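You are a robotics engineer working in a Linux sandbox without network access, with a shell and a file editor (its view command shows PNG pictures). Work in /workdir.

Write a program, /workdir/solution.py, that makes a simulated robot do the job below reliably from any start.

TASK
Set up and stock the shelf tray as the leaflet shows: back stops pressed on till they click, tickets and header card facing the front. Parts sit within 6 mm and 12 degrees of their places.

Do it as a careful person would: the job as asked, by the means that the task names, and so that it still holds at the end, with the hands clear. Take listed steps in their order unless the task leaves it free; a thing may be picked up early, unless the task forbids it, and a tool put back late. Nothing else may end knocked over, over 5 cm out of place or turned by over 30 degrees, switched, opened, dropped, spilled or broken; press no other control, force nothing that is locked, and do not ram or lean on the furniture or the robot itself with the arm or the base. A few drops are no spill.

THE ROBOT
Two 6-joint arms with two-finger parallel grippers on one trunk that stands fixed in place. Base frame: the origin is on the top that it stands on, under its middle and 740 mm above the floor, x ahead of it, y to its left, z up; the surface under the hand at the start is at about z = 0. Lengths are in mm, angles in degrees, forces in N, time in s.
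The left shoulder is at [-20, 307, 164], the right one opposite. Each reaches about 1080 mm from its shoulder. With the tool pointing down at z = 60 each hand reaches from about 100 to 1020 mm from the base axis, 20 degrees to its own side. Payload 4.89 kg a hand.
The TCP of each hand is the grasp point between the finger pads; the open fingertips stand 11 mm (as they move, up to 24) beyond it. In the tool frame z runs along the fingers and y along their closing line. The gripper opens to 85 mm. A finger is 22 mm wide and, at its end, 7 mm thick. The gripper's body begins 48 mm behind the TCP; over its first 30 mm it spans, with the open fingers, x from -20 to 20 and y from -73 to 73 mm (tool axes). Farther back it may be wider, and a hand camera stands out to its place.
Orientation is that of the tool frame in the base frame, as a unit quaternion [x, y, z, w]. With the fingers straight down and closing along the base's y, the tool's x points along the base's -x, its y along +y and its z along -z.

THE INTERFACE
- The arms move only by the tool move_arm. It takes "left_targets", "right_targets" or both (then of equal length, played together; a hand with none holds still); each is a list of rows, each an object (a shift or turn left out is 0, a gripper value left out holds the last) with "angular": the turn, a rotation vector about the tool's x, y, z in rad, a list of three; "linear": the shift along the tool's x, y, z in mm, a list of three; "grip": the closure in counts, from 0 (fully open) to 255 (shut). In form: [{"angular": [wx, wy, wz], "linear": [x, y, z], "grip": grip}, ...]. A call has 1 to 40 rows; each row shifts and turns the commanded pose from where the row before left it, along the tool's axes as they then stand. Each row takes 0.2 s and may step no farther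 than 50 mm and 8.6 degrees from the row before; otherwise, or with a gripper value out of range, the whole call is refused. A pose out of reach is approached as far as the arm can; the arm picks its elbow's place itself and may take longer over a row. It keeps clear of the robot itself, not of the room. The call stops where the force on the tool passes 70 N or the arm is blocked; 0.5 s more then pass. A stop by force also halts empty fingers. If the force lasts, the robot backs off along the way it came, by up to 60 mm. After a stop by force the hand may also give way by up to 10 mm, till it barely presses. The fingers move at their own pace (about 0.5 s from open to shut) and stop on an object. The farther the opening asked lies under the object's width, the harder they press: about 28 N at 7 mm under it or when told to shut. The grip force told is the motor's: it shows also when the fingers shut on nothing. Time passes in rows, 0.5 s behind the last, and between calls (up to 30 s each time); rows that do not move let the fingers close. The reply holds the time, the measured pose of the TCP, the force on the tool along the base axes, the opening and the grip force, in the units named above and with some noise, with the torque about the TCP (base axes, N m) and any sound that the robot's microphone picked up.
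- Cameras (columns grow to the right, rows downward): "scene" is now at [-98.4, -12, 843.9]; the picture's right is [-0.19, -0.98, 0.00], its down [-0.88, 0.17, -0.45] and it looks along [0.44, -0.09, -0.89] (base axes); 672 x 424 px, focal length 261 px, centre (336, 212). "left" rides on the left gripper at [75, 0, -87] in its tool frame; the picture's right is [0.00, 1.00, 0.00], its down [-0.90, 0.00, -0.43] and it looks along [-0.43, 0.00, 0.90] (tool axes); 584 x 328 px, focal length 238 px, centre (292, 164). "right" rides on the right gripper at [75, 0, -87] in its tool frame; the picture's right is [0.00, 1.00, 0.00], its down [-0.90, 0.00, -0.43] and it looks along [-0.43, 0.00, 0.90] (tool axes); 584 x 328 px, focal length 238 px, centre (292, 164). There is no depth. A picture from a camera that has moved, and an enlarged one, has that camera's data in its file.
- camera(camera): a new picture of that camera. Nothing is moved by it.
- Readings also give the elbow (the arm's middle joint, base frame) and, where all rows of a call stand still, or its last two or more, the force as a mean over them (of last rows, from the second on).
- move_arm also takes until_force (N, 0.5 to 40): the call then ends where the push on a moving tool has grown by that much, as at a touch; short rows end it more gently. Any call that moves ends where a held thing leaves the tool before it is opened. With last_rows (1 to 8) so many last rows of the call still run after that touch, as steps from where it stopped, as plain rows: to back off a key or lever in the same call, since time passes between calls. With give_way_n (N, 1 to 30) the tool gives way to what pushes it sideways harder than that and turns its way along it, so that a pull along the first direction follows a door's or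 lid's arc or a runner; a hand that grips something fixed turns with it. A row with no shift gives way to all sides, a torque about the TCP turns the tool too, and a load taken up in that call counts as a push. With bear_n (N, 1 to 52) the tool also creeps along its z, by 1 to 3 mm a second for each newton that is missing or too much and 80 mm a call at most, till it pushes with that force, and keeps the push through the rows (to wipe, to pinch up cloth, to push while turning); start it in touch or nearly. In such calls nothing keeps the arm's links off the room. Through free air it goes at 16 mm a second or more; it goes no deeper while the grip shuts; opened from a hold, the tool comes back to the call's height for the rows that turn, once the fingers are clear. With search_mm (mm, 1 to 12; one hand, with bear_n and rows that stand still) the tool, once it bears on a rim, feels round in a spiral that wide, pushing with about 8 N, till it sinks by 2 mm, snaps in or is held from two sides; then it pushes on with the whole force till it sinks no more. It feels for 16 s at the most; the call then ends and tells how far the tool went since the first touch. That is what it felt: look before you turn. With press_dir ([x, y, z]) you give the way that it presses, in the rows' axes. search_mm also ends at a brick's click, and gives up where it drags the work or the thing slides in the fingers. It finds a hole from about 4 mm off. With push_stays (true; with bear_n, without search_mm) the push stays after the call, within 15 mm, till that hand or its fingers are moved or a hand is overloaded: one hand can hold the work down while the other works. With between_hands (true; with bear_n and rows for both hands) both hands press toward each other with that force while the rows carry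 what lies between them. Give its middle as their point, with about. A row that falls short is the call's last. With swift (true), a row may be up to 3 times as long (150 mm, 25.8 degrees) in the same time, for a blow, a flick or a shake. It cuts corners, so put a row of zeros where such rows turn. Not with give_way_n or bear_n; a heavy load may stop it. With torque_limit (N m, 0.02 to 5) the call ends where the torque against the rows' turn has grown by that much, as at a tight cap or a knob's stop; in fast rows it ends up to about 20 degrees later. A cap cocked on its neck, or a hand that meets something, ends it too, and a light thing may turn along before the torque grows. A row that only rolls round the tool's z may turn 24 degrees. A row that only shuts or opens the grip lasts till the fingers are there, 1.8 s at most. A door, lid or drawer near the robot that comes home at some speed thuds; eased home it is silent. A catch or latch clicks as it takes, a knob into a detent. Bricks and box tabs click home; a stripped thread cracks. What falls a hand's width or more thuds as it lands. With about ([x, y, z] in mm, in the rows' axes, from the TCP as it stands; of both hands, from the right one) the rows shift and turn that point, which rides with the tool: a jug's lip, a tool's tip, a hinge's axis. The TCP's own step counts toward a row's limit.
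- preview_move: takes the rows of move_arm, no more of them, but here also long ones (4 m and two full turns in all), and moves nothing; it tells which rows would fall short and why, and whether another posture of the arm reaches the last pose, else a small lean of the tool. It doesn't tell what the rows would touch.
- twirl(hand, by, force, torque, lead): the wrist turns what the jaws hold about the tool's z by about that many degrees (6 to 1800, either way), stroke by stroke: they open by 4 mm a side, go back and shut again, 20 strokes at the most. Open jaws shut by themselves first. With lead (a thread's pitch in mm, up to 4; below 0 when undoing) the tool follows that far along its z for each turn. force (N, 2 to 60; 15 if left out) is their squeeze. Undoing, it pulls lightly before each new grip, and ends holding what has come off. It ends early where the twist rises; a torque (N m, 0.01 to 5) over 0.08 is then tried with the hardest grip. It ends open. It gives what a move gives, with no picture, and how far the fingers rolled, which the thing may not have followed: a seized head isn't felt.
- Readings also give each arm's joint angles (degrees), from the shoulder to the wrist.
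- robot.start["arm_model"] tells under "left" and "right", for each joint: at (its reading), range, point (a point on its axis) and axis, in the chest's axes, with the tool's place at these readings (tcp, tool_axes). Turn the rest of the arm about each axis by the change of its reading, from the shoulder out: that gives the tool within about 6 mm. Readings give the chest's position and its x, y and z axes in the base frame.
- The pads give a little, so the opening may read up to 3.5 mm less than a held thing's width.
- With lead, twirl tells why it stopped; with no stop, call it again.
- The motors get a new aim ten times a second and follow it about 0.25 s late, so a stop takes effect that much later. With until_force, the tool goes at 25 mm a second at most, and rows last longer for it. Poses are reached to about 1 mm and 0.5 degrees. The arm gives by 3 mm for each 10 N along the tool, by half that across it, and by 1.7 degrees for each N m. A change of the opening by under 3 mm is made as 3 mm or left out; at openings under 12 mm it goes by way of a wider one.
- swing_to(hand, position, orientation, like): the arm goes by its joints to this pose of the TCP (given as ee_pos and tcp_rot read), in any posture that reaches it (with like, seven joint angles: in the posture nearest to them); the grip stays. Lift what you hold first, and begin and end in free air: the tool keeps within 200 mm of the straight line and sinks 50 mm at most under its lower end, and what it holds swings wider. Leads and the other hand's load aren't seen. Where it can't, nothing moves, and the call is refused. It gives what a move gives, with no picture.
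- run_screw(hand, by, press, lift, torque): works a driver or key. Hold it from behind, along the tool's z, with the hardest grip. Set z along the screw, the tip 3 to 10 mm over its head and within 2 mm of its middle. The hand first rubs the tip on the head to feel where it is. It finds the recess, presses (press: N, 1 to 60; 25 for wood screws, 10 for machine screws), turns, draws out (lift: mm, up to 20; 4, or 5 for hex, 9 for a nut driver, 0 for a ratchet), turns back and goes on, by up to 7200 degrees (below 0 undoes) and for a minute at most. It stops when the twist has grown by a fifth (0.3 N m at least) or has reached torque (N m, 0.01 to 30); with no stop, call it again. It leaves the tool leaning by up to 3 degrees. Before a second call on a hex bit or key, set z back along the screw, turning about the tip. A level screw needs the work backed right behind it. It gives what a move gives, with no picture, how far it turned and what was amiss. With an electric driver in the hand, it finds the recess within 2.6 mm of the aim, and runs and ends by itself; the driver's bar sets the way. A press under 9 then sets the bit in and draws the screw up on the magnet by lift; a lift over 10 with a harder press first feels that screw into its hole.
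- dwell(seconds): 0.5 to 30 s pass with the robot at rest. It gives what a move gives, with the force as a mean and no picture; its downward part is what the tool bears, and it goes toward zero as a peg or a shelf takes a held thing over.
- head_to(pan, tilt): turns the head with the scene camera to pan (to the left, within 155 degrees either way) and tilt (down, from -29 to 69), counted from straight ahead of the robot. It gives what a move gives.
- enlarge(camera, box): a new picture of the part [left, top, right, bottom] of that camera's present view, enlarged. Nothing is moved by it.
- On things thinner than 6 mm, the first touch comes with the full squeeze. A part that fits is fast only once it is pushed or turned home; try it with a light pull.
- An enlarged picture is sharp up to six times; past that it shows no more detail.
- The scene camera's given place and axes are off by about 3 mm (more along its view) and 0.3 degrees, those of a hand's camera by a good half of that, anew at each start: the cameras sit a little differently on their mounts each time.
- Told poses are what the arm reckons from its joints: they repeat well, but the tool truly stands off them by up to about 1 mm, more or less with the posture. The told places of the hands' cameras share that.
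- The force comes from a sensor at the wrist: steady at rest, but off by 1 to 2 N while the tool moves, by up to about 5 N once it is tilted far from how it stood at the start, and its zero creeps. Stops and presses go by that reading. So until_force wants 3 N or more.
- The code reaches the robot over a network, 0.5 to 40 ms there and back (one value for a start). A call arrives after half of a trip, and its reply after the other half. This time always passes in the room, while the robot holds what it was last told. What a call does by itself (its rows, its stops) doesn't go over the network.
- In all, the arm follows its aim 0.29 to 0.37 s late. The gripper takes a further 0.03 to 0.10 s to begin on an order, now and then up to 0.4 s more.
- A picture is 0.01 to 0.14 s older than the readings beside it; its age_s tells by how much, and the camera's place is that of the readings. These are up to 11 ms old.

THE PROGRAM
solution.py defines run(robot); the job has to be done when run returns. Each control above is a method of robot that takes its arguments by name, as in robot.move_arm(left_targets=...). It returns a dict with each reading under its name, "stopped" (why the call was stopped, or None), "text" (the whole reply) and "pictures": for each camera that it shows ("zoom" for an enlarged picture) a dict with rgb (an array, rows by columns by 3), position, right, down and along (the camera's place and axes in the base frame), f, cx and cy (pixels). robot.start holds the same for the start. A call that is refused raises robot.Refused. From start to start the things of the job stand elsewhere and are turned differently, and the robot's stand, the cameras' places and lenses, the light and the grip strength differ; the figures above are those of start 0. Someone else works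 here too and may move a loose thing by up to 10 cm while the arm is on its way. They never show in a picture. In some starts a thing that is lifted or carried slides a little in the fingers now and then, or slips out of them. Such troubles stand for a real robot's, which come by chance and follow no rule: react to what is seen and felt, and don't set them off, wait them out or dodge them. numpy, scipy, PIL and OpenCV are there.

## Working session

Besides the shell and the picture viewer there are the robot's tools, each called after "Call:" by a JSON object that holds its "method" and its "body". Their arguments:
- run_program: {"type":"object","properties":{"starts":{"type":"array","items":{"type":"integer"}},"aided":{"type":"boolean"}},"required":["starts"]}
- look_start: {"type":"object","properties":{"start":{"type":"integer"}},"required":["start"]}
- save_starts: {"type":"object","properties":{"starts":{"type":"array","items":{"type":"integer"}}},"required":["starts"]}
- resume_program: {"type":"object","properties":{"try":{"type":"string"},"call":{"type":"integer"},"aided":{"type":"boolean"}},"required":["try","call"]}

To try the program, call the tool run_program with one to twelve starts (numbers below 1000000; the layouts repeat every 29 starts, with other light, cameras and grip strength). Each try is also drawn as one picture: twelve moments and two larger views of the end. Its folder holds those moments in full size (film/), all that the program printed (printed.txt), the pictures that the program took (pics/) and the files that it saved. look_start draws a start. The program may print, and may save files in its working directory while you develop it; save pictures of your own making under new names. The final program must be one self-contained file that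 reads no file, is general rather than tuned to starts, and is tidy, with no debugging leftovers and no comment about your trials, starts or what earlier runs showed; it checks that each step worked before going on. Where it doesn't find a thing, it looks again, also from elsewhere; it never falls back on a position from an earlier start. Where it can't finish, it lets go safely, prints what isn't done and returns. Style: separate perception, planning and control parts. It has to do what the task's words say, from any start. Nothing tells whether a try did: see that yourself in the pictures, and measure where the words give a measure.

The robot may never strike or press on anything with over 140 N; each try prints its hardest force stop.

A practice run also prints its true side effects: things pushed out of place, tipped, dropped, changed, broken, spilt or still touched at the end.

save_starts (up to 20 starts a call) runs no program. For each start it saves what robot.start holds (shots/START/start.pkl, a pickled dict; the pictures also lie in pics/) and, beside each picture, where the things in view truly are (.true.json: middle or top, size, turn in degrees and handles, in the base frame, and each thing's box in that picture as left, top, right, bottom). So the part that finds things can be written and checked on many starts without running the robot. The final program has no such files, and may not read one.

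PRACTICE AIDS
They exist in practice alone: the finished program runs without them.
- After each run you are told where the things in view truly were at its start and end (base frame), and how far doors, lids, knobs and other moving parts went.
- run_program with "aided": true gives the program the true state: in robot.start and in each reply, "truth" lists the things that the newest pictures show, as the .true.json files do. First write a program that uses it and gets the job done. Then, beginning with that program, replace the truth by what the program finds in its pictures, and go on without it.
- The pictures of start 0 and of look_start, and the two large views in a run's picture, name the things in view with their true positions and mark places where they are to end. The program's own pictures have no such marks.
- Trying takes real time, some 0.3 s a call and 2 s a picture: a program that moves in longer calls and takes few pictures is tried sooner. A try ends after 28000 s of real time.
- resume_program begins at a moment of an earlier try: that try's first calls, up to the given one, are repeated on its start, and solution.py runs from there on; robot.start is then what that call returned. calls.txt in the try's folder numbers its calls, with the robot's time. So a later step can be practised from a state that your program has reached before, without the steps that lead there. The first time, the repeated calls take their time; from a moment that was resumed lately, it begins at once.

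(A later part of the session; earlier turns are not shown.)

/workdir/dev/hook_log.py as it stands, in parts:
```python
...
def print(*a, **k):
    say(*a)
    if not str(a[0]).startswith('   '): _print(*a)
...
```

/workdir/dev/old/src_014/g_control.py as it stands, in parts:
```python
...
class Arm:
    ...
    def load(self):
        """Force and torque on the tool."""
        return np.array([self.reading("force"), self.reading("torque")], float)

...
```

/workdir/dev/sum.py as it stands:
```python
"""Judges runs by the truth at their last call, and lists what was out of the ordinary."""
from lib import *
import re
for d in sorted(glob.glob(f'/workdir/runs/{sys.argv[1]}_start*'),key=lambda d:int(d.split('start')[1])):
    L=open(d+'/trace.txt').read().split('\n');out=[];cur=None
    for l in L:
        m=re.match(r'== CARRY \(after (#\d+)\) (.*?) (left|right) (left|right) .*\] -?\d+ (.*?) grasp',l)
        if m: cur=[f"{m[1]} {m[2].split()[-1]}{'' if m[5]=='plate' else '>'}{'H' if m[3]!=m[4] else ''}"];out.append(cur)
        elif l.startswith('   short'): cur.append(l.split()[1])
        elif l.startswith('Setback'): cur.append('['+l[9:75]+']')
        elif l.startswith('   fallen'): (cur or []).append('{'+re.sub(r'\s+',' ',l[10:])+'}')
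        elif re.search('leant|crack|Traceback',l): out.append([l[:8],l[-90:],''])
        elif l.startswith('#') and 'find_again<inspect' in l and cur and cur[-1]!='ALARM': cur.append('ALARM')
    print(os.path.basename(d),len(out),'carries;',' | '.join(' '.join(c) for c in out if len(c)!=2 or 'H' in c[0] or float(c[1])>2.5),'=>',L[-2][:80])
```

```bash
cd /workdir/dev; cat src/h_job.py
```

```text
# =====================================================================================
# THE JOB
# =====================================================================================

class Rig:
    """The arms and cameras in the room: gets about and keeps the world up to date."""

    def __init__(self, robot):
        readings = dict(robot.start)
        self.arms = {side: Arm(robot, side, readings) for side in SIDES}
        self.cameras = Cameras(robot, self.arms)
        self.world, self.barred = None, []
        self.sightings = {}     # the plate's pose as each hand sees it

    def planner(self):
        return Planner(self.world, {side: arm.posture for side, arm in self.arms.items()}, self.barred)

    def follow(self, arm, legs, gap=None):
        """Goes along a route; an end that the arm doesn't get to is not tried again."""
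        hold = arm.hold
        try:
            arm.follow(legs, gap)
        except Setback:
            if legs and arm.hold is hold:
                self.barred.append((arm.side, legs[-1][-1]))
            raise

    def travel(self, side, tool, rests=None, gap=None):
        """Brings a hand to a pose, and first the other arm to one of the rests, or to any that leaves room."""
        arm, idle, planner = self.arms[side], self.arms[other(side)], self.planner()
        goal = Posture.reaching(side, tool)
        rests = (rests or planner.rests_beside([goal], arm.hand) or [idle.posture]) if goal else []
        for rest in sorted(rests, key=lambda rest: abs(rest.joints[0] - idle.posture.joints[0])):
            there = np.abs(rest.joints - idle.posture.joints).max() < 3
            aside = [] if there else planner.route(idle.posture, rest, idle.hand, arm.posture, arm.hand)
            legs = None if aside is None else planner.route(arm.posture, goal, arm.hand, rest, idle.hand)
            if legs is not None:
                self.follow(idle, aside)
                self.follow(arm, legs, gap)
                return
        self.barred.append((side, tool))
        raise Setback(f"there is no way for the {side} arm")

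    def look_from(self, side, point, height, turns, around=None):
        """Pictures of a point by a hand's camera, with the hand turned in these ways as far as it can be."""
        arm, planner, views = self.arms[side], self.planner(), []
        postures = filter(None, (planner.outlook(side, point, height, degrees) for degrees in turns))
        now = arm.posture.joints[5]
        for posture in sorted(postures, key=lambda posture: -posture.joints[5] * now):
            with contextlib.suppress(Setback):
                self.travel(side, posture.tool, gap=None if arm.hold else OPEN)
                views.append(self.cameras.take(side, around))
        return views

    def look_at(self, point, height, turns, around=None):
        """The same by the nearer free hand, and by the other one if that gets less than half of the pictures."""
        views = []
        for side in sorted(SIDES, key=lambda side: (bool(self.arms[side].hold), np.linalg.norm(base_of(side) - point))):
            if 2 * len(views) < len(turns):
                views += self.look_from(side, point, height, turns, around)
        return views

    def scene_views(self):
        tiles = [Boxes.spanning((x - 220, x + 220, y - 250, y + 250, 0, 0)) for x in (150, 550) for y in (-450, 0, 450)]
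        return [self.cameras.take("scene")] + [self.cameras.take("scene", tile.corners()) for tile in tiles]

    def survey(self):
        """Looks from on high without panning a shoulder, then from nearer by, and finds all things."""
        views = []
        for side, arm in self.arms.items():
            arm.move_by(80 * Z)
            for roll in sorted((-120, 0, 120), key=lambda roll: -roll * arm.posture.joints[5]):
                arm.follow([[p.tool for p in swing(arm.posture, upright(side, arm.posture.joints[0], roll))]])
                views.append(self.cameras.take(side))
        views = self.scene_views() + views
        self.world = World(table_spans(views))
        take_stock(views, self.world)
        for side in SIDES:
            outward = 1 if side == "left" else -1
            middle = self.world.table[1].mean()
            for x, y, turns in ((430, 120, (0,)), (400, 400, (0,)), (180, 300, (180,))):
                views += self.look_from(side, (x, middle + outward * y), 400, turns)
        self.world = World(table_spans(views))
        take_stock(views, self.world)
        self.hunt(views)

    def hunt(self, views):
        """Looks from ever new places for what is missing on the table."""
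        (near, _), (right, left) = self.world.table
        places = [(x, y, 0) for y in np.linspace(right + 250, left - 250, 4) for x in (near + 180, 500)]
        for place, degrees in zip(places + places, itertools.cycle((90, 270, 180))):
            if all(thing.kind is STOCK_BOX for thing in self.world.missing):
                return
            views += self.look_at(place, 300, [degrees])
            take_stock(views, self.world)

    def calibrate(self, side):
        """Learns how a hand's camera sits, from pictures of the plate with the hand turned."""
        plate = self.world.plate
        views = self.look_from(side, plate.position, 230, (0, 180)) + self.look_from(side, plate.position, 130, (90, 270))
        result = calibrate(views, plate.pose, self.world.obstacles(plate))
        if result:
            self.cameras.lenses[side].error, self.sightings[side] = result
            self.world.move(plate, self.sightings[side])

    def measure(self, views, thing, reach):
        """Brings a thing's pose up to date; tells whether the views bear it out."""
        fit = refine(views, self.world, thing, reach)
        if fit.support > 0.3:
            self.world.move(thing, fit.pose)
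        return fit.support > 0.3

    def measure_round(self, views, part, distance):
        """Measures what stands on the table round a part, and looks for what has gone from there."""
        for thing in self.world.things:
            if (thing is not part and not thing.carrier and thing.kind is not LEAFLET
                    and thing.boxes.distance(part.position[None])[0] < distance and not self.measure(views, thing, 6)):
                seen = presence(views, self.world, thing)
                if seen.share < 0 and seen.looks > 0.3:
                    self.world.lose(thing)

    def look_round(self, point):
        """Pictures of the table round a point, from all sides."""
        area = Boxes.spanning(centred(450, 450, 0)).at(shift(*point[:2]))
        return self.look_at(point, 220, (0, 120, 240)), self.cameras.take("scene", area.corners())

    def find_again(self, thing):
        """Looks for a thing round the place where it last was, then all over the table."""
        world = self.world
        world.lose(thing)
        near, far = self.look_round(thing.position)
        if thing.kind in PARTS:
            self.measure_round(near, thing, 160)
            self.pin_down(near + [far], thing)
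        take_stock(near + [far], world)
        self.hunt(near + [far])

    def pin_down(self, views, part):
        """Looks closely at the places where a lost part may be."""
        for pose in likely_poses(views, self.world, part)[:3]:
            close = self.look_at(pose[:3, 3], 170, (60, 180, 300), part.kind.shape.boxes.grown(20).at(pose).corners())
            spot, support = fit_fallen(close, self.world, part, pose)
            if support > 0.35:
                vars(part).update(vars(spot), found=True, doubtful=part.kind in PRINTS)
                return
        part.carrier, part.slot, part.doubtful = None, None, part.kind in PRINTS

    def read_print(self, part):
        """Looks at a part from one side after the other, till its print tells which way round it is."""
        facing, views, votes = heading(part.pose), [], 0
        for turned, back in ((90, 90), (-90, 90), (90, 0), (-90, 0), (45, 60), (-135, 60)):
            point = part.position - apply(turn(Z, facing + turned), back * X)
            new = self.look_at(point, 110 + 2 * part.position[2], [facing + turned], part.boxes.grown(15).corners())
            if new and self.measure(views + new, part, 7):
                views += new
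                votes = orient_by_print(views, self.world, part)
            if votes >= (2 if part.kind.has_front else 1):
                break
        if not views:
            self.find_again(part)
        part.doubtful = not views or not votes and part.kind.has_front and not part.slot


# Where a part is tried in its slot, along and across, from where that seems to be.
TRIALS = sorted(itertools.product(both_signs((0, 1.8, 3.6, 5.4)), both_signs((0, 1.8, 3.6))),
                key=lambda offset: np.hypot(offset[0], 1.4 * offset[1]))[:21]


class Job(Rig):
    """Carries the parts to their places, step by step."""

    def size_up(self, carry):
        """From over the part, measures it and its neighbours, and sees that the hand can still come down."""
        part, pick, world = carry.part, carry.pick, self.world
        self.measure_round([self.cameras.take(pick.side)], part, 110)
        views = [self.cameras.take(pick.side, part.boxes.grown(18).corners())]
        seen = part.found and self.measure(views, part, 7) and presence(views, world, part)
        if not seen or seen.share < 0.2 and seen.looks > 0.05:
            self.retry(pick, part if part.found else part.carrier)
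            raise Setback(f"the {part.name} wasn't where it had been")
        if not self.planner().reach(pick.side, part, part.pose, pick.grasp, pick.grasp.opening):
            raise Setback(f"there is no room for the fingers at the {part.name}")

    def retry(self, reach, thing):
        """Finds a thing again after a failure; if it was where it was thought to be, that reach is at fault."""
        before = thing.position
        self.find_again(thing)
        if np.linalg.norm(thing.position - before) < 3:
            self.barred.append((reach.side, reach.tool))

    def pick(self, carry):
        arm, part, grasp = self.arms[carry.pick.side], carry.part, carry.pick.grasp
        way = way_out(carry.pick.tool)
        self.travel(arm.side, along(way, 90) @ carry.pick.tool, carry.pick.rests, grasp.opening)
        self.size_up(carry)
        try:
            self.grip(arm, part, grasp, way)
        except Setback:
            arm.set_gap(grasp.opening)
            arm.move_by(60 * way, 8)
            self.retry(carry.pick, part)
            raise
        arm.move_by(30 * way, 8)

    def grip(self, arm, part, grasp, way):
        """Feels its way down to a part and shuts the fingers. For a low grasp, it first feels for the ground."""
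        tool = part.pose @ grasp.tool
        growth = (fingertip(grasp.width) - fingertip(grasp.opening)) * -(tool[:3, 2] @ way)
        if arm.feel(along(way, growth + 8 if grasp.low else 0) @ tool, way, 6):
            raise Setback(f"the fingers met something beside the {part.name}")
        if grasp.low:
            touched = arm.feel(along(way, -growth - 3) @ tool, way, 4, 1.5)
            arm.go(along(way, growth + 0.6) @ arm.aim if touched else tool)
        arm.take_hold(part, grasp)

    def hand_over(self, carry):
        giver, taker, part, grasp = self.arms[carry.pick.side], self.arms[carry.put.side], carry.part, carry.put.grasp
        self.travel(giver.side, carry.meeting @ inverse(giver.hold.pose))
        tool = part.pose @ grasp.tool
        self.travel(taker.side, tool @ shift(z=-120), [giver.posture], grasp.opening)
        try:
            if taker.feel(tool, -tool[:3, 2], 6):
                raise Setback(f"the fingers met something beside the {part.name}")
            taker.take_hold(part, grasp)
        except Setback:
            self.barred.append((taker.side, tool))
            taker.set_gap(grasp.opening)
            taker.go(tool @ shift(z=-120))
            raise
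        giver.let_go()
        giver.go(giver.aim @ shift(z=-120))

    def touch(self, arm, pose, above, force):
        """Lowers the held part to a pose from this far above it; tells how far short of it it ends."""
        tool = pose @ inverse(arm.hold.pose)
        height = (arm.aim - tool)[2, 3]
        if height < above + 3:
            arm.move_by((above + 4 - height) * Z, 8)
        if not arm.feel(shift(z=above) @ tool, Z, 6):
            arm.aim = arm.tool
            arm.feel(shift(z=-3 - 0.3 * force) @ tool, Z, force, 1.2)
        return (arm.tool - tool)[2, 3]

    def feel_slide(self, arm, spot, most):
        """Sets the part on its slot's rim. That tells how far it has slid in the fingers, and levels a long one."""
        force = 18 if arm.hold.part.kind.shape.size[0] > 100 else 5
        slid = self.touch(arm, spot.pose @ shift(0, -4.5, spot.slot.rim), most + 2, force)
        arm.hold.pose = arm.hold.pose @ shift(z=-max(slid, 0))

    def lower(self, arm, spot):
        """Feels the held part down onto its spot, firmly enough for a slot's lead-in to guide it."""
        part, rim = arm.hold.part, spot.slot.rim if spot.slot else 0
        near, force = (rim / 2, 10) if rim else (9, 5)
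        short = self.touch(arm, spot.pose, rim + 12, force)
        for count, offset in enumerate(TRIALS):
            if short < near:
                return
            if rim and count in (0, 9):
                self.feel_slide(arm, spot, short)
            short = self.touch(arm, spot.pose @ shift(*offset), max(rim, short) + 3, force)
        if short >= near:
            part.doubtful = True
            arm.move_by(60 * Z, 10)
            raise Setback(f"the {part.name} didn't go into its place")

    def press(self, arm):
        """Pushes straight down on a back stop; tells whether it has clicked."""
        if not arm.clicked:
            arm.feel(shift(z=-14) @ arm.aim, Z, 36, 1.0)
            arm.play([arm.aim])
        return arm.clicked

    def press_on_top(self, arm, part):
        """The same with the shut fingertips."""
        top = shift(*apply(part.pose, part.kind.height / 2 * Z)) @ turn(Z, heading(arm.aim) + 90) @ DOWN
        self.travel(arm.side, shift(z=fingertip(0) + 25) @ top, gap=0)
        arm.feel(shift(z=fingertip(0) - 4) @ top, Z, 5, 1.5)
        self.press(arm)
        arm.move_by(80 * Z, 15)

    def take_aim(self, carry):
        """From over a slot, measures where it is. A hand's load hides much, so its earlier sighting counts for more."""
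        side, spot, carrier = carry.put.side, carry.spot, carry.spot.carrier
        seat, sighting = inverse(carrier.pose) @ spot.pose, self.sightings.get(side, frame())
        if not self.measure([self.cameras.take(side)], carrier, 5):
            self.retry(carry.put, carrier)
            raise Setback(f"the {carrier.name} wasn't where it had been")
        if max(difference(sighting, carrier.pose)) < 3.5:
            self.world.move(carrier, between(sighting, carrier.pose, 0.3))
        spot.pose = carrier.pose @ seat

    def put(self, carry):
        arm, part, spot = self.arms[carry.put.side], carry.part, carry.spot
        over = shift(z=TRAVEL_HEIGHT + 2 - arm.hand.at(carry.put.tool).corners()[..., 2].min())
        self.travel(arm.side, over @ carry.put.tool, carry.put.rests)
        if spot.carrier:
            self.take_aim(carry)
        arm.clicked = False
        self.lower(arm, spot)
        snaps = part.kind is STOP and spot.carrier
        if snaps:
            self.press(arm)
        arm.let_go()
        vars(part).update(vars(spot), found=True, doubtful=part.doubtful or part.kind.has_front)
        arm.move_by(80 * Z, 15)
        if snaps and not arm.clicked:
            self.press_on_top(arm, part)
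        if snaps and not arm.clicked:
            part.carrier, part.slot, part.found = None, None, False
            raise Setback(f"the {part.name} didn't click")

    def carry_out(self, carry):
        if not carry.part.hold:
            self.pick(carry)
        if carry.meeting is not None:
            self.hand_over(carry)
        self.put(carry)

    def inspect(self, slots):
        """Looks at the parts in these slots with each hand, from front and back; tells whether all is well."""
        world, plate, views = self.world, self.world.plate, []
        for side, turns in zip(SIDES, ((50, 230), (130, 310))):
            own = self.look_from(side, plate.position, 200, heading(plate.pose) + np.array(turns))
            if self.measure(own, plate, 4):
                self.sightings[side] = plate.pose
            views += own
        for part in [part for part in world.riders(plate) if part.slot in slots]:
            fit = refine(views, world, part, 4)
            if fit.count > 40 and (fit.support < 0.25 or difference(fit.pose, plate.pose @ part.slot.seat)[0] > 4):
                self.find_again(part)
        return not world.open_slots(slots)

    def prepare(self, kind):
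        """Finds what is lost, and looks at the parts of this kind that are in doubt."""
        for thing in self.world.missing:
            if not thing.found and thing.position.any() and thing.kind is not STOCK_BOX:
                self.find_again(thing)
        for part in self.world.things:
            if part.kind is kind and part.doubtful and kind in PRINTS:
                self.read_print(part)
            elif part.kind is kind:
                part.doubtful = False

    def do_step(self, slots):
        """Fills the slots of one step of the leaflet; tells whether that has worked."""
        for _ in range(8 + 4 * len(slots)):
            try:
                self.prepare(slots[0].kind)
                empty = self.world.open_slots(slots)
                if not empty:
                    if self.inspect(slots):
                        return True
                    continue
                carry = self.world.plate.found and self.planner().next_carry(empty)
                if carry:
                    self.carry_out(carry)
                elif self.barred:
                    self.barred.clear()
                else:
                    break
            except Setback as setback:
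                print(f"Setback: {setback}.")
        return False

    def let_go_safely(self):
        for arm in self.arms.values():
            with contextlib.suppress(Setback):
                carry = arm.hold and self.planner().set_down(arm.hold.part)
                if carry:
                    self.put(carry)
            with contextlib.suppress(Setback):
                if arm.hold:
                    arm.feel(shift(z=-arm.aim[2, 3]) @ arm.aim, Z, 5)
                    arm.let_go()
                    arm.move_by(100 * Z)

    def run(self):
        self.survey()
        for side in SIDES if self.world.plate.found else ():
            self.calibrate(side)
        steps = [list(slots) for _, slots in itertools.groupby(PLATE.slots, lambda slot: slot.kind)]
        if all(self.do_step(slots) for slots in steps) and not self.inspect(PLATE.slots):
            all(self.do_step(slots) for slots in steps if self.world.open_slots(slots))
        self.let_go_safely()
        undone = [Thing(slot.kind, slot.colour).name for slot in self.world.open_slots(PLATE.slots)]
        print("Not in place: " + ", ".join(undone) if undone else "The tray is set up and stocked.")


def run(robot):
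    Job(robot).run()
```

```bash
cd /workdir/dev; sed -i "s/or float(c\[1\])>2.5)/or not re.fullmatch(r'-?[0-9.]+',c[1]) or float(c[1])>2.5)/" sum.py; python3 sum.py 021 | cut -c1-2500; ls ../runs | tail -20; cat tt.py
```

```text
021_start1 39 carries; #53 stop> [the back stop slipped out of the fingers.] {back stop 3 [292.7 418.7 7.8] up [-0.74 -0.67 -0.1 ] head -48 None sup 0.58} | #58 t184  0.3, 2.2] T[-0.16, 0.26, 0.06] g56.0/0.1  the right forearm leant on something, up to 7 N  | #59 t185 -0.2, 2.3] T[-0.11, 0.25, 0.08] g56.0/0.0  the right forearm leant on something, up to 8 N  | #76 stop> 7.4 | #83 t257  0.3, 1.9] T[-0.12, 0.22, 0.07] g56.3/0.1  the right forearm leant on something, up to 8 N  | #84 t258  0.0, 1.3] T[-0.06, 0.21, 0.08] g56.3/0.1  the right forearm leant on something, up to 8 N  | #106 stop> 7.0 | #119 stop 7.4 6.2 1.1 | #139 stop> [the back stop slipped out of the fingers.] {back stop 3 [317.5 375.3 21.6] up [-0.96 -0.27 -0.01] head 19 None sup 0.60} | #223 divider 11.7 -0.2 -0.3 | #242 divider 10.9 -0.0 12.1 11.7 12.0 11.5 11.9 11.5 12.0 -0.0 | #324 carton 11.2 11.1 11.3 11.4 11.3 11.4 11.4 11.2 11.5 11.4 11.7 11.9 11.3 11.6 11.4 11.7 12.0 12.1 11.4 11.3 11.5 11.5 [the green carton didn't go into its place.] | #399 carton> 11.5 11.5 11.5 11.4 11.4 11.6 11.5 11.2 11.4 11.4 11.8 11.4 11.5 11.4 11.6 11.4 11.4 11.4 11.2 11.5 11.4 11.4 [the green carton didn't go into its place.] | #466 carton> 11.4 11.4 11.7 11.5 11.4 11.7 11.7 11.6 11.2 11.7 11.4 11.4 11.5 11.6 11.3 11.5 11.4 11.3 11.6 11.5 11.6 11.3 [the green carton didn't go into its place.] | #533 carton> 11.5 11.7 11.3 11.6 11.3 11.4 11.3 11.6 11.5 11.5 11.5 11.3 11.6 11.1 11.9 11.3 11.6 11.5 11.4 11.4 11.7 11.4 [the green carton didn't go into its place.] | #600 carton> 11.5 11.5 11.6 11.4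 11.9 11.4 11.4 11.6 11.6 11.4 11.5 11.6 11.7 11.3 11.4 11.5 11.5 11.6 11.6 11.7 11.4 11.5 [the green carton didn't go into its place.] | #667 carton> 11.5 11.4 11.4 11.3 11.6 11.4 11.4 11.7 11.6 11.5 11.4 11.4 11.5 11.4 11.5 11.4 11.6 11.5 11.6 11.2 11.6 11.5 [the green carton didn't go into its place.] | #734 carton> 11.4 11.7 11.4 11.5 11.4 11.4 11.8 11.5 11.5 11.5 11.3 11.5 11.7 11.3 11.2 11.6 11.3 11.3 11.3 11.2 11.1 11.6 [the green carton didn't go into its place.] | #801 carton> 11.8 11.4 11.4 11.5 11.7 11.3 11.3 11.5 11.4 11.4 11.6 11.5 11.6 11.4 11.3 11.3 11.6 11.3 11.4 11.5 11.4 11.2 [the green carton didn't go into its place.] | #868 carton> 11.6 11.3 11.5 11.4 11.3 11.9 11.5 11.4 11.3 11.5 11.3 11.6 11.6 11.5 11.5 11.6 11.5 11.4 11.4 11.4 11.3 11.5 [the green carton didn't go into its place.] | #935 carton> 11.3 11.3 11.4 11.3 11.5 11.5 11.6 11.4 11.5 11.7 11.6 11.4 11.4 11.5 11.5 11.5 11.4 11.6 11.5 11.4 11
021_start7 26 carries; #53 stop 4.0 | #105 divider [the divider slipped out of the fingers.] {divider 3 [403. 100.2 35.5] up [-0. 0. 1.] head 20 divider holder sup 0.67} | #126 divider 11.0 -0.2 11.4 -0.1 | #160 divider 10.2 0.7 0.1 | #200 fence -0.2 ALARM {fence 3 [ 298.9 -156.2 30. ] up [ 0. -0. 1.] head -167 plate sup 0.45} | #259 carton 0.2 {red ticket 0 [ -62.8 -450.7 30.6] up [-0.24 -0.96 -0.13] head -28 None sup 0.00} {green ticket 0 [ -36.9 -534.7 26.9] up [ 0.33 -0.57 0.75] head 15 None sup 0.00} | #289 ticket> [there is no way for the right arm.] {red ticket 0 [ -62.8 -450.7 30.6] up [-0.24 -0.96 -0.13] head -28 None sup 0.00} {green ticket 0 [ -36.9 -534.7 26.9] up [ 0.33 -0.57 0.75] head 15 None sup 0.00} | #291 ticket> [there is no way for the right arm.] {red ticket 0 [ -62.8 -450.7 30.6] up [-0.24 -0.96 -0.13] head -28 None sup 0.00} {green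 ticket 0 [ -36.9 -534.7 26.9] up [ 0.33 -0.57 0.75] head 15 None sup 0.00} {red ticket 0 [ -62.8 -450.7 30.6] up [-0.24 -0.96 -0.13] head -28 None sup 0.00} {green ticket 0 [ -36.9 -534.7 26.9] up [ 0.33 -0.57 0.75] head 15 None sup 0.00} | #295 ticket> [there is no way for the right arm.] {red ticket 0 [ -62.8 -450.7 30.6] up [-0.24 -0.96 -0.13] head -28 None sup 0.00} {green ticket 0 [ -36.9 -534.7 26.9] up [ 0.33 -0.57 0.75] head 15 None sup 0.00} | #297 ticket> [there is no way for the right arm.] {red ticket 0 [ -62.8 -450.7 30.6] up [-0.24 -0.96 -0.13] head -28 None sup 0.00} {green ticket 0 [ -36.9 -534.7 26.9] up [ 0.33 -0.57 0.75] head 15 None sup 0.00} {red ticket 0 [ -62.8 -450.7 30.6] up [-0.24 -0.96 -0.13] head -28 None sup 0.00} {green ticket 0 [ -36.9 -534.7 26.9] up [ 0.33 -0.57 0.75] head 15 None sup 0.00} | #301 ticket> [there is no way for the right arm.] {red ticket 0 [ -62.8 -450.7 30.6] up [-0.24 -0.96 -0.13] head -28 None sup 0.00} {green ticket 0 [ -37.7 -532.6 31.1] up [ 0.51 -0.77 0.39] head 133 None sup 0.00} | #303 ticket> [there is no way for the right arm.] {red ticket 0 [ -62.8 -450.7 30.6] up [-0.24 -0.96 -0.13] head -28 None sup 0.00} {green ticket 0 [ -36.9 -534.7 26.9] up [ 0.33 -0.57 0.75] head 15 None sup 0.00} {red ticket 0 [ -62.8 -450.7 30.6] up [-0.24 -0.96 -0.13] head -28 None sup 0.00} {green ticket 0 [ -37.7 -532.6 31.1] up [ 0.51 -0.77 0.39] head 133 None sup 0.00} | #307 ticket> [there is no way for the right arm.] {red ticket 0 [ -62.8 -450.7 30.6] up [-0.24 -0.96 -0.13] head -28 None sup 0.00} {green ticket 0 [ -36.9 -534.7 26.9] up [ 0.33 -0.57 0.75] head 1
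021_start9 18 carries; #180 fence 4.8 | #284 ticket [there is no room for the fingers at the purple ticket.] | #356 card 0.2 ALARM {back stop 3 [313.3 -91.8 43.5] up [-0.09 0.18 -0.98] head -89 None sup 0.11} => Not in place: back stop
021_start11 16 carries; #83 stopH 1.8 | #175 fence 0.1 ALARM {fence 3 [270.6 127.4 30. ] up [-0. -0. 1.] head -178 plate sup 0.42} => The tray is set up and stocked.
021_start13 16 carries; #69 stopH 1.2 => The tray is set up and stocked.
018_start22
018_start5
019_start30
019_start35
019_start38
019_start48
019_start50
019_start53
020_start1
020_start13
020_start2
020_start22
020_start4
020_start6
021_start1
021_start11
021_start13
021_start22
021_start7
021_start9
import sys,pickle,re
name,what,a,b=sys.argv[1],sys.argv[2],int(sys.argv[3]),int(sys.argv[4])
R=pickle.load(open(f'/workdir/runs/{name}/log.pkl','rb'));T={e['n']:e['truth'] for e in R['log']};on=False
for l in open(f'/workdir/runs/{name}/trace.txt'):
    m=re.match(r'#(\d+)',l)
    if m: on=a<=int(m[1])<=b
    if on:
        l=re.sub(r'<(carry_out|put|pick|touch)','',l.rstrip())
        ts=[t for t in T[int(m[1])] or [] if what in t['name']] if m else []
        if len(ts)>1:
            p=[float(x) for x in re.search(r'\[(.*?)\]',l)[1].split(',')];ts=[min(ts,key=lambda t:sum((u-v)**2 for u,v in zip(t['centre'],p)))]
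        print(l[:200],*[f"| {[int(c) for c in t['centre']]} {t['yaw']:.0f}/{t['tilt']}" for t in ts])Traceback (most recent call last):
  File "/workdir/dev/sum.py", line 5, in <module>
    L=open(d+'/trace.txt').read().split('\n');out=[];cur=None
      ~~~~^^^^^^^^^^^^^^^^
FileNotFoundError: [Errno 2] No such file or directory: '/workdir/runs/021_start22/trace.txt'
```

```bash
cd /workdir/dev; python3 tt.py 021_start1 "green" 300 345 | cut -c1-260 | head -70; ls ../runs/021_start1 ../runs/021_start1/film
```

```text
#300 t798 l feel<lower [309.5, 52.7, 76.4] F[0.3, 1.4, 0.0] T[-0.18, 0.04, 0.02] g4.0/33.0 | [145, -177, 24] -58/0
#301 t804 l feel<lower [309.2, 52.9, 53.9] F[1.0, 1.3, 1.9] T[-0.26, 0.31, 0.06] g4.0/32.9 TOUCH25 | [145, -177, 24] -58/0
   short 0.6 [-0.2  0.3] [ 0.1 -0.  -0.1]
#302 t805 l set_gap<let_go [309.2, 53.3, 53.6] F[0.6, 1.7, 0.5] T[-0.24, 0.09, 0.01] g14.1/0.2 | [145, -177, 24] -58/0
#303 t807 l move_by [308.3, 53.5, 133.2] F[0.2, 0.9, 0.3] T[-0.12, 0.03, -0.01] g14.1/0.1 | [145, -177, 24] -58/0
#304 t810 l travel<look_from<inspect [259.7, -54.7, 198.9] F[0.5, 1.5, 0.3] T[-0.2, 0.07, -0.01] g84.8/0.0 | [145, -177, 24] -58/0
#306 t816 l travel<look_from<inspect [346.9, 35.2, 200.0] F[0.2, 0.7, 0.0] T[-0.09, 0.02, -0.01] g84.8/0.0 | [145, -177, 24] -58/0
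   fit measure<inspect plate [303.3  -9.8   0. ] 176.06 moved [0.1 0.3] -0.0 sup 0.75 2043 [0.12 0.1  0.07]
#308 t821 l travel<look_from<inspect [199.9, 127.5, 686.5] F[0.4, 1.2, 0.5] T[-0.16, 0.03, -0.01] g84.8/0.0 | [145, -177, 24] -58/0
#309 t825 r travel<look_from<inspect [265.8, 40.4, 200.4] F[-0.4, -1.2, -0.7] T[0.21, -0.07, 0.0] g85.1/0.1 | [145, -177, 24] -58/0
#311 t832 r travel<look_from<inspect [339.4, -60.3, 200.4] F[0.1, 0.0, -0.9] T[0.01, 0.0, 0.01] g85.1/0.0 | [145, -177, 24] -58/0
   fit measure<inspect plate [303.3  -8.7   0. ] 175.53 moved [ 0.1 -1.1] -0.5 sup 0.77 2015 [0.12 0.1  0.07]
   fit inspect fence [308.6  57.1  30. ] 175.66 moved [ 0.8 -3. ] 0.6 sup 0.41 418 [0.74 0.25 0.21]
== CARRY (after #312) red carton right right cost 2.1 from [ 358. -217.   44.] to [232.  30.  56.] -4 plate grasp [ 0.  0. 52.] [ 0.  0. -1.] 42.0
#313 t837 r travel [356.9, -216.8, 186.4] F[-0.3, -0.9, -1.2] T[0.13, -0.08, 0.0] g55.2/0.0 | [145, -177, 24] -58/0
   fit measure<measure_round<size_up green carton [ 449.9 -197.1   44. ] 142.33 moved [2.2 0.6] 1.8 sup 0.67 155 [0.58 0.33 1.06]
   fit measure<size_up red carton [ 356.3 -216.2   44. ] 7.73 moved [-1.4  0.6] -0.9 sup 0.65 138 [0.17 0.13 0.38]
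   presence size_up red carton 1.00/0.53
#316 t842 r feel<grip [356.2, -216.3, 96.5] F[-0.5, -1.2, -0.6] T[0.21, -0.09, -0.01] g55.2/0.0 | [145, -177, 24] -58/0
#317 t843 r set_gap<take_hold<grip [356.2, -216.3, 96.8] F[-1.4, -1.1, 2.1] T[0.13, -0.1, -0.01] g41.6/11.0 | [145, -177, 24] -58/0
#318 t845 r move_by [355.6, -216.2, 126.2] F[0.1, -0.6, -1.6] T[0.09, 0.0, -0.02] g41.6/10.9 | [145, -177, 24] -58/0
#319 t849 r travel [232.5, 30.3, 198.0] F[-0.3, -0.5, -1.1] T[0.11, -0.07, -0.01] g41.6/10.9 | [145, -177, 24] -58/0
   fit measure<take_aim plate [303.5  -7.8   0. ] 175.65 moved [-0.1 -0.9] 0.1 sup 0.75 568 [0.18 0.25 0.16]
#321 t853 r feel<lower [232.7, 30.8, 119.5] F[-0.1, -0.3, -0.5] T[0.08, -0.03, 0.01] g41.6/11.0 | [145, -177, 24] -58/0
#322 t856 r feel<lower [231.6, 30.0, 108.9] F[-0.4, -0.2, 0.7] T[0.07, -0.13, 0.0] g41.6/11.0 TOUCH14 | [145, -177, 24] -58/0
   short 0.4 [-0.4 -0.3] [-0.   0.1  0.2]
#323 t857 r set_gap<let_go [231.6, 30.0, 108.9] F[-0.5, -0.1, -0.2] T[0.02, -0.1, 0.01] g48.0/0.1 | [145, -177, 24] -58/0
#324 t859 r move_by [231.3, 29.6, 188.8] F[-0.3, -1.2, -1.2] T[0.2, -0.06, 0.0] g48.0/0.0 | [145, -177, 24] -58/0
== CARRY (after #324) green carton left left cost 2.2 from [ 450. -197.   44.] to [305.9  24.5  56. ] 176 plate grasp [ 0.  0. 52.] [ 0.  0. -1.] 42.0
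#325 t864 r travel [199.3, -126.7, 686.5] F[0.3, -0.3, -0.5] T[0.08, 0.03, -0.01] g48.0/0.1 | [145, -177, 24] -58/0
#326 t868 l travel [451.9, -196.1, 186.3] F[0.2, 0.6, 1.0] T[-0.07, 0.02, 0.0] g54.7/0.2 | [145, -177, 24] -58/0
   fit measure<measure_round<size_up plate [303.1  -9.2   0. ] 175.83 moved [0.2 0.8] 0.3 sup 0.76 119 [0.83 1.15 0.68]
   fit measure<measure_round<size_up header card holder [ 602.7 -267.5    0. ] 123.46 moved [2.6 1.4] 0.6 sup 0.34 234 [0.59 0.59 0.4 ]
   fit measure<measure_round<size_up fence holder [501.4  -4.    0. ] 91.81 moved [-0.3  1.3] 0.2 sup 0.44 218 [0.33 0.7  0.32]
   fit measure<size_up green carton [ 449.8 -197.4   44. ] 142.26 moved [-0.   0.3] -0.1 sup 0.57 138 [0.16 0.16 0.38]
   presence size_up green carton 0.96/0.49
#329 t873 l feel<grip [450.9, -196.5, 96.4] F[0.5, 1.2, 0.7] T[-0.16, 0.05, 0.02] g54.7/0.0 | [145, -177, 24] -58/0
#330 t874 l set_gap<take_hold<grip [450.9, -196.4, 96.5] F[0.5, 1.4, 0.6] T[-0.17, 0.03, 0.02] g41.6/13.5 | [145, -177, 24] -58/0
#331 t876 l move_by [450.5, -196.4, 126.7] F[0.2, 0.9, -0.1] T[-0.11, 0.0, 0.0] g41.6/13.5 | [145, -177, 24] -58/0
#332 t880 l travel [305.0, 24.0, 198.3] F[0.6, 0.8, 0.5] T[-0.1, 0.07, 0.0] g41.3/14.3 | [145, -177, 24] -58/0
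   fit measure<take_aim plate [303.5  -9.3   0. ] 176.0 moved [-0.4  0.1] 0.2 sup 0.71 620 [0.2  0.17 0.12]
#334 t884 l feel<lower [305.9, 24.0, 119.8] F[0.6, 1.1, 0.9] T[-0.16, 0.06, 0.01] g41.3/13.2 | [145, -177, 24] -58/0
#335 t886 l feel<lower [307.2, 23.4, 119.6] F[1.1, 1.2, 1.0] T[-0.17, 0.09, 0.02] g41.3/13.7 TOUCH5 | [145, -177, 24] -58/0
   short 11.2 [-1.   0.4] [-0.2  0.1 -0. ]
#336 t887 l move_by<lower [306.4, 23.5, 126.9] F[-0.2, 1.1, -0.1] T[-0.15, -0.03, 0.0] g41.3/13.8 | [145, -177, 24] -58/0
#337 t888 l feel<lower [306.3, 23.7, 122.3] F[0.1, 1.2, 0.2] T[-0.18, 0.02, 0.01] g41.3/13.9 | [145, -177, 24] -58/0
#338 t890 l feel<lower [306.6, 24.6, 119.5] F[0.7, 1.1, 1.1] T[-0.17, 0.09, 0.0] g41.3/13.8 TOUCH6 | [145, -177, 24] -58/0
   short 11.1 [-0.3 -0.7] [-0.1  0.1 -0.1]
#339 t891 l move_by<lower [306.4, 24.8, 126.5] F[0.5, 1.1, -0.3] T[-0.16, 0.07, -0.01] g41.3/13.6 | [145, -177, 24] -58/0
#340 t892 l feel<lower [308.6, 24.1, 122.6] F[0.4, 1.2, 0.3] T[-0.19, 0.05, 0.0] g41.3/13.3 | [145, -177, 24] -58/0
#341 t894 l feel<lower [307.8, 23.6, 119.7] F[0.3, 1.1, 1.5] T[-0.12, -0.01, 0.01] g41.3/13.8 TOUCH7 | [145, -177, 24] -58/0
   short 11.3 [0.3 0.6] [0.3 0.  0.3]
#342 t895 l move_by<lower [307.7, 23.7, 126.4] F[0.4, 1.4, -0.1] T[-0.19, 0.07, 0.0] g41.3/13.9 | [145, -177, 24] -58/0
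#343 t896 l feel<lower [304.8, 24.2, 122.5] F[1.1, 0.9, 0.0] T[-0.14, 0.15, 0.02] g41.3/13.6 | [145, -177, 24] -58/0
#344 t898 l feel<lower [304.6, 24.2, 119.8] F[0.3, 1.0, 1.3] T[-0.15, 0.04, -0.01] g41.3/13.9 TOUCH6 | [145, -177, 24] -58/0
   short 11.4 [-0.1 -0.1] [-0.1  0.1 -0.1]
#345 t899 l move_by<lower [304.6, 23.9, 126.7] F[0.6, 1.0, -0.2] T[-0.11, 0.09, -0.02] g41.3/14.1 | [145, -177, 24] -58/0
../runs/021_start1:
calls.txt
film
film.png
log.pkl
pics
printed.txt
solution.py
trace.txt

../runs/021_start1/film:
00_0s.png
01_66s.png
02_160s.png
03_268s.png
04_429s.png
05_669s.png
06_1025s.png
07_1263s.png
08_1554s.png
09_1912s.png
10_2351s.png
11_2768s.png
```

```bash
cd /workdir/dev; python3 - <<'E'
import pickle
R=pickle.load(open('/workdir/runs/021_start1/log.pkl','rb'))
for n in (333,):
    e=[e for e in R['log'] if e['n']==n][0]
    for t in e['truth']: print(t['name'],t['centre'],t['yaw'],t['tilt'],t.get('size'))
E
grep -n "== CARRY\|short" ../runs/021_start1/trace.txt | sed -n 1,60p | cut -c1-200; ls ../runs/021_start1/pics | head -100 | tr '\n' ' '
```

```text
shelf tray plate [304.0, -9.0, 18.0] 176.0 0 [270.0, 190.0, 36.0]
lane divider [193.0, -10.0, 40.0] -94.0 0 [120.0, 4.0, 55.0]
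lane divider [267.0, -15.0, 40.0] -94.0 0 [120.0, 4.0, 55.0]
lane divider [414.0, -25.0, 40.0] -94.0 0 [120.0, 4.0, 55.0]
lane divider [340.0, -19.0, 40.0] 86.0 0 [120.0, 4.0, 55.0]
front fence [309.0, 53.0, 30.0] -4.0 0 [226.0, 4.0, 36.0]
header card [603.0, -267.0, 73.0] -57.0 0 [200.0, 4.0, 130.0]
mini liner carton [255.0, -505.0, 44.0] 4.0 0 [58.0, 42.0, 88.0]
purple price ticket [225.0, -304.0, 24.0] -58.0 0 [50.0, 4.0, 32.0]
cotton swab carton [306.0, 25.0, 135.0] 176.0 1 [58.0, 42.0, 88.0]
green price ticket [145.0, -177.0, 24.0] -58.0 0 [50.0, 4.0, 32.0]
fabric plaster carton [232.0, 29.0, 56.0] 176.0 0 [58.0, 42.0, 88.0]
red price ticket [185.0, -241.0, 24.0] -58.0 0 [50.0, 4.0, 32.0]
back stop [378.0, -14.0, 48.0] 176.0 0 [44.0, 20.0, 72.0]
back stop [304.0, -9.0, 48.0] 176.0 0 [44.0, 20.0, 72.0]
back stop [230.0, -4.0, 48.0] 176.0 0 [44.0, 20.0, 72.0]
57:== CARRY (after #53) back stop right right cost 17.9 from [292. 414.   8.] to [445. 490.  36.] 180 None grasp [ 0. 19.  6.] [ 0.   -0.78 -0.63] 43.6
82:== CARRY (after #76) back stop right right cost 17.9 from [293. 419.   8.] to [445. 490.  36.] 180 None grasp [ 0. 19.  6.] [ 0.   -0.78 -0.63] 43.6
99:   short 7.4 [-0.3 -0.3] [ 0.  -0.1  0.1]
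102:== CARRY (after #91) back stop left left cost 1.9 from [445. 490.  36.] to [377.3 -14.7  47.9] 176 plate grasp [ 0.  0. 32.] [ 0.  0. -1.] 8.0
114:   short 1.3 [-0.4 -0.2] [-0.5 -0.  -0.3]
119:== CARRY (after #106) back stop left left cost 11.5 from [378. 316.   8.] to [445. 490.  36.] 180 None grasp [ 0. 19.  6.] [ 0.   -0.78 -0.63] 43.6
133:   short 7.0 [-0.7 -0.1] [-0.4  0.1 -0. ]
136:== CARRY (after #119) back stop left left cost 1.9 from [445. 490.  36.] to [303.3  -9.8  47.9] 176 plate grasp [ 0.  0. 32.] [ 0.  0. -1.] 8.0
147:   short 7.4 [-0.5  0.1] [-0.   0.2 -0.1]
151:   short 6.2 [-0.5  0.2] [-0.  -0.2 -0.1]
155:   short 1.1 [-0.1 -0. ] [ 0.1  0.3 -0.1]
160:== CARRY (after #139) back stop left left cost 11.7 from [497. 328.   8.] to [475. 370.  36.] 180 None grasp [ 0. 19.  6.] [ 0.   -0.78 -0.63] 43.6
179:== CARRY (after #161) back stop right right cost 15.7 from [318. 375.  22.] to [445. 370.  36.] 120 None grasp [-38.   0.  -0.] [ 0.71  0.   -0.7 ] 7.6
192:   short 1.7 [-0.2 -0.1] [ 0.4 -0.1  0. ]
195:== CARRY (after #173) back stop left left cost 2.2 from [445. 370.  36.] to [229.3  -4.6  47.9] 176 plate grasp [ 0.  0. 32.] [ 0.  0. -1.] 8.0
207:   short 1.4 [-0.3  0.1] [-0.   0.1  0.4]
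222:== CARRY (after #197) divider left left cost 3.3 from [215. 251.  35.] to [413.5 -25.5  39.5] 86 plate grasp [-14.   0.  28.] [ 0.  0. -1.] 4.0
235:   short -0.3 [ 0.7 -0.9] [0.  0.1 0.1]
238:== CARRY (after #210) divider right right cost 3.3 from [204. 283.  35.] to [339.6 -20.3  39.5] -94 plate grasp [14.  0. 28.] [ 0.  0. -1.] 4.0
251:   short 0.0 [-0.4  0.7] [ 0.4  0.1 -0. ]
254:== CARRY (after #223) divider left left cost 3.3 from [224. 219.  35.] to [265.7 -14.   39.5] 86 plate grasp [-14.   0.  28.] [ 0.  0. -1.] 4.0
267:   short 11.7 [-0.1  0.6] [ 0.2 -0.2  0.4]
271:   short -0.2 [-0.5 -0.5] [ 0.2 -0.  -0.2]
275:   short -0.3 [ 0.9 -0.8] [-0.2  0.1 -0.2]
278:== CARRY (after #242) divider left left cost 2.2 from [235. 186.  35.] to [191.9 -10.2  39.5] 86 plate grasp [-14.   0.  28.] [ 0.  0. -1.] 4.0
291:   short 10.9 [ 1.  -0.5] [-0.1 -0.1 -0.1]
295:   short -0.0 [-0.4 -0.1] [ 0.1  0.1 -0.1]
299:   short 12.1 [-0.1  0.3] [ 0.1  0.1 -0.1]
303:   short 11.7 [-0.6 -0.6] [-0.1  0.4 -0.1]
307:   short 12.0 [-0.7  0.3] [-0.2  0.  -0.1]
311:   short 11.5 [-0.1  0. ] [-0.1  0.6 -0.2]
315:   short 11.9 [-1.  -0.4] [-0.2  0.  -0.1]
319:   short 11.5 [-0.7  0.2] [-0.2  0.5 -0.2]
323:   short 12.0 [-0.6 -0.9] [ 0.2  0.  -0.2]
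327:   short -0.0 [-0.5  0.1] [-0.3  0.   0.2]
341:== CARRY (after #290) fence left left cost 1.9 from [502.  -5.  26.] to [308.3  53.4  30. ] 176 plate grasp [ 0.  0. 24.] [ 0.  0. -1.] 4.0
355:   short 0.6 [-0.2  0.3] [ 0.1 -0.  -0.1]
366:== CARRY (after #312) red carton right right cost 2.1 from [ 358. -217.   44.] to [232.  30.  56.] -4 plate grasp [ 0.  0. 52.] [ 0.  0. -1.] 42.0
378:   short 0.4 [-0.4 -0.3] [-0.   0.1  0.2]
381:== CARRY (after #324) green carton left left cost 2.2 from [ 450. -197.   44.] to [305.9  24.5  56. ] 176 plate grasp [ 0.  0. 52.] [ 0.  0. -1.] 42.0
396:   short 11.2 [-1.   0.4] [-0.2  0.1 -0. ]
400:   short 11.1 [-0.3 -0.7] [-0.1  0.1 -0.1]
404:   short 11.3 [0.3 0.6] [0.3 0.  0.3]
408:   short 11.4 [-0.1 -0.1] [-0.1  0.1 -0.1]
412:   short 11.3 [-0.7 -0.1] [-0.1  0.1 -0. ]
416:   short 11.4 [-0.3 -0.2] [ 0.3  0.  -0.1]
420:   short 11.4 [0.  0.8] [-0.1  0.1 -0. ]
424:   short 11.2 [-0.1  0.1] [-0.1 -0.   0.3]
428:   short 11.5 [0.3 0.1] [ 0.2  0.  -0.1]
432:   short 11.4 [-0.  -0.5] [-0.2  0.1 -0.1]
436:   short 11.7 [-0.1  0.3] [ 0.3  0.  -0. ]
440:   short 11.9 [ 0.5 -0.9] [-0.3 -0.2  0.1]
444:   short 11.3 [0.5 0. ] [ 0.2  0.1 -0. ]
448:   short 11.6 [-0.3 -0.4] [-0.3  0.2 -0. ]
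452:   short 11.4 [-0.1  0.4] [ 0.2 -0.2  0.1]
456:   short 11.7 [-0.4  0.1] [ 0.1 -0.5 -0. ]
460:   short 12.0 [-0.3  0.9] [0.5 0.  0.1]
464:   short 12.1 [-0.3 -1. ] [-0.2 -0.  -0.1]
468:   short 11.4 [-0.6  0.8] [ 0.1 -0.1 -0.2]
472:   short 11.3 [-0.6 -0.7] [ 0.   0.1 -0. ]
000_left.json 000_left.png 000_right.json 000_right.png 000_scene.json 000_scene.png 004_left.json 004_left.png 006_left.json 006_left.png 009_left.json 009_left.png 013_right.json 013_right.png 015_right.json 015_right.png 018_right.json 018_right.png 019_scene.json 019_scene.png 020_zoom.json 020_zoom.png 021_zoom.json 021_zoom.png 022_zoom.json 022_zoom.png 023_zoom.json 023_zoom.png 024_zoom.json 024_zoom.png 025_zoom.json 025_zoom.png 029_left.json 029_left.png 032_left.json 032_left.png 035_left.json 035_left.png 039_right.json 039_right.png 042_right.json 042_right.png 045_right.json 045_right.png 049_left.json 049_left.png 052_left.json 052_left.png 054_left.json 054_left.png 057_left.json 057_left.png 061_right.json 061_right.png 063_right.json 063_right.png 066_right.json 066_right.png 068_right.json 068_right.png 071_right.json 071_right.png 072_zoom.json 072_zoom.png 083_left.json 083_left.png 086_left.json 086_left.png 088_left.json 088_left.png 089_zoom.json 089_zoom.png 091_zoom.json 091_zoom.png 094_zoom.json 094_zoom.png 096_zoom.json 096_zoom.png 101_right.json 101_right.png 102_zoom.json 102_zoom.png 118_left.json 118_left.png 119_zoom.json 119_zoom.png 125_left.json 125_left.png 134_left.json 134_left.png 135_zoom.json 135_zoom.png 1392_left.json 1392_left.png 1394_left.json 1394_left.png 1396_left.json 1396_left.png 1397_zoom.json 1397_zoom.png 
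```

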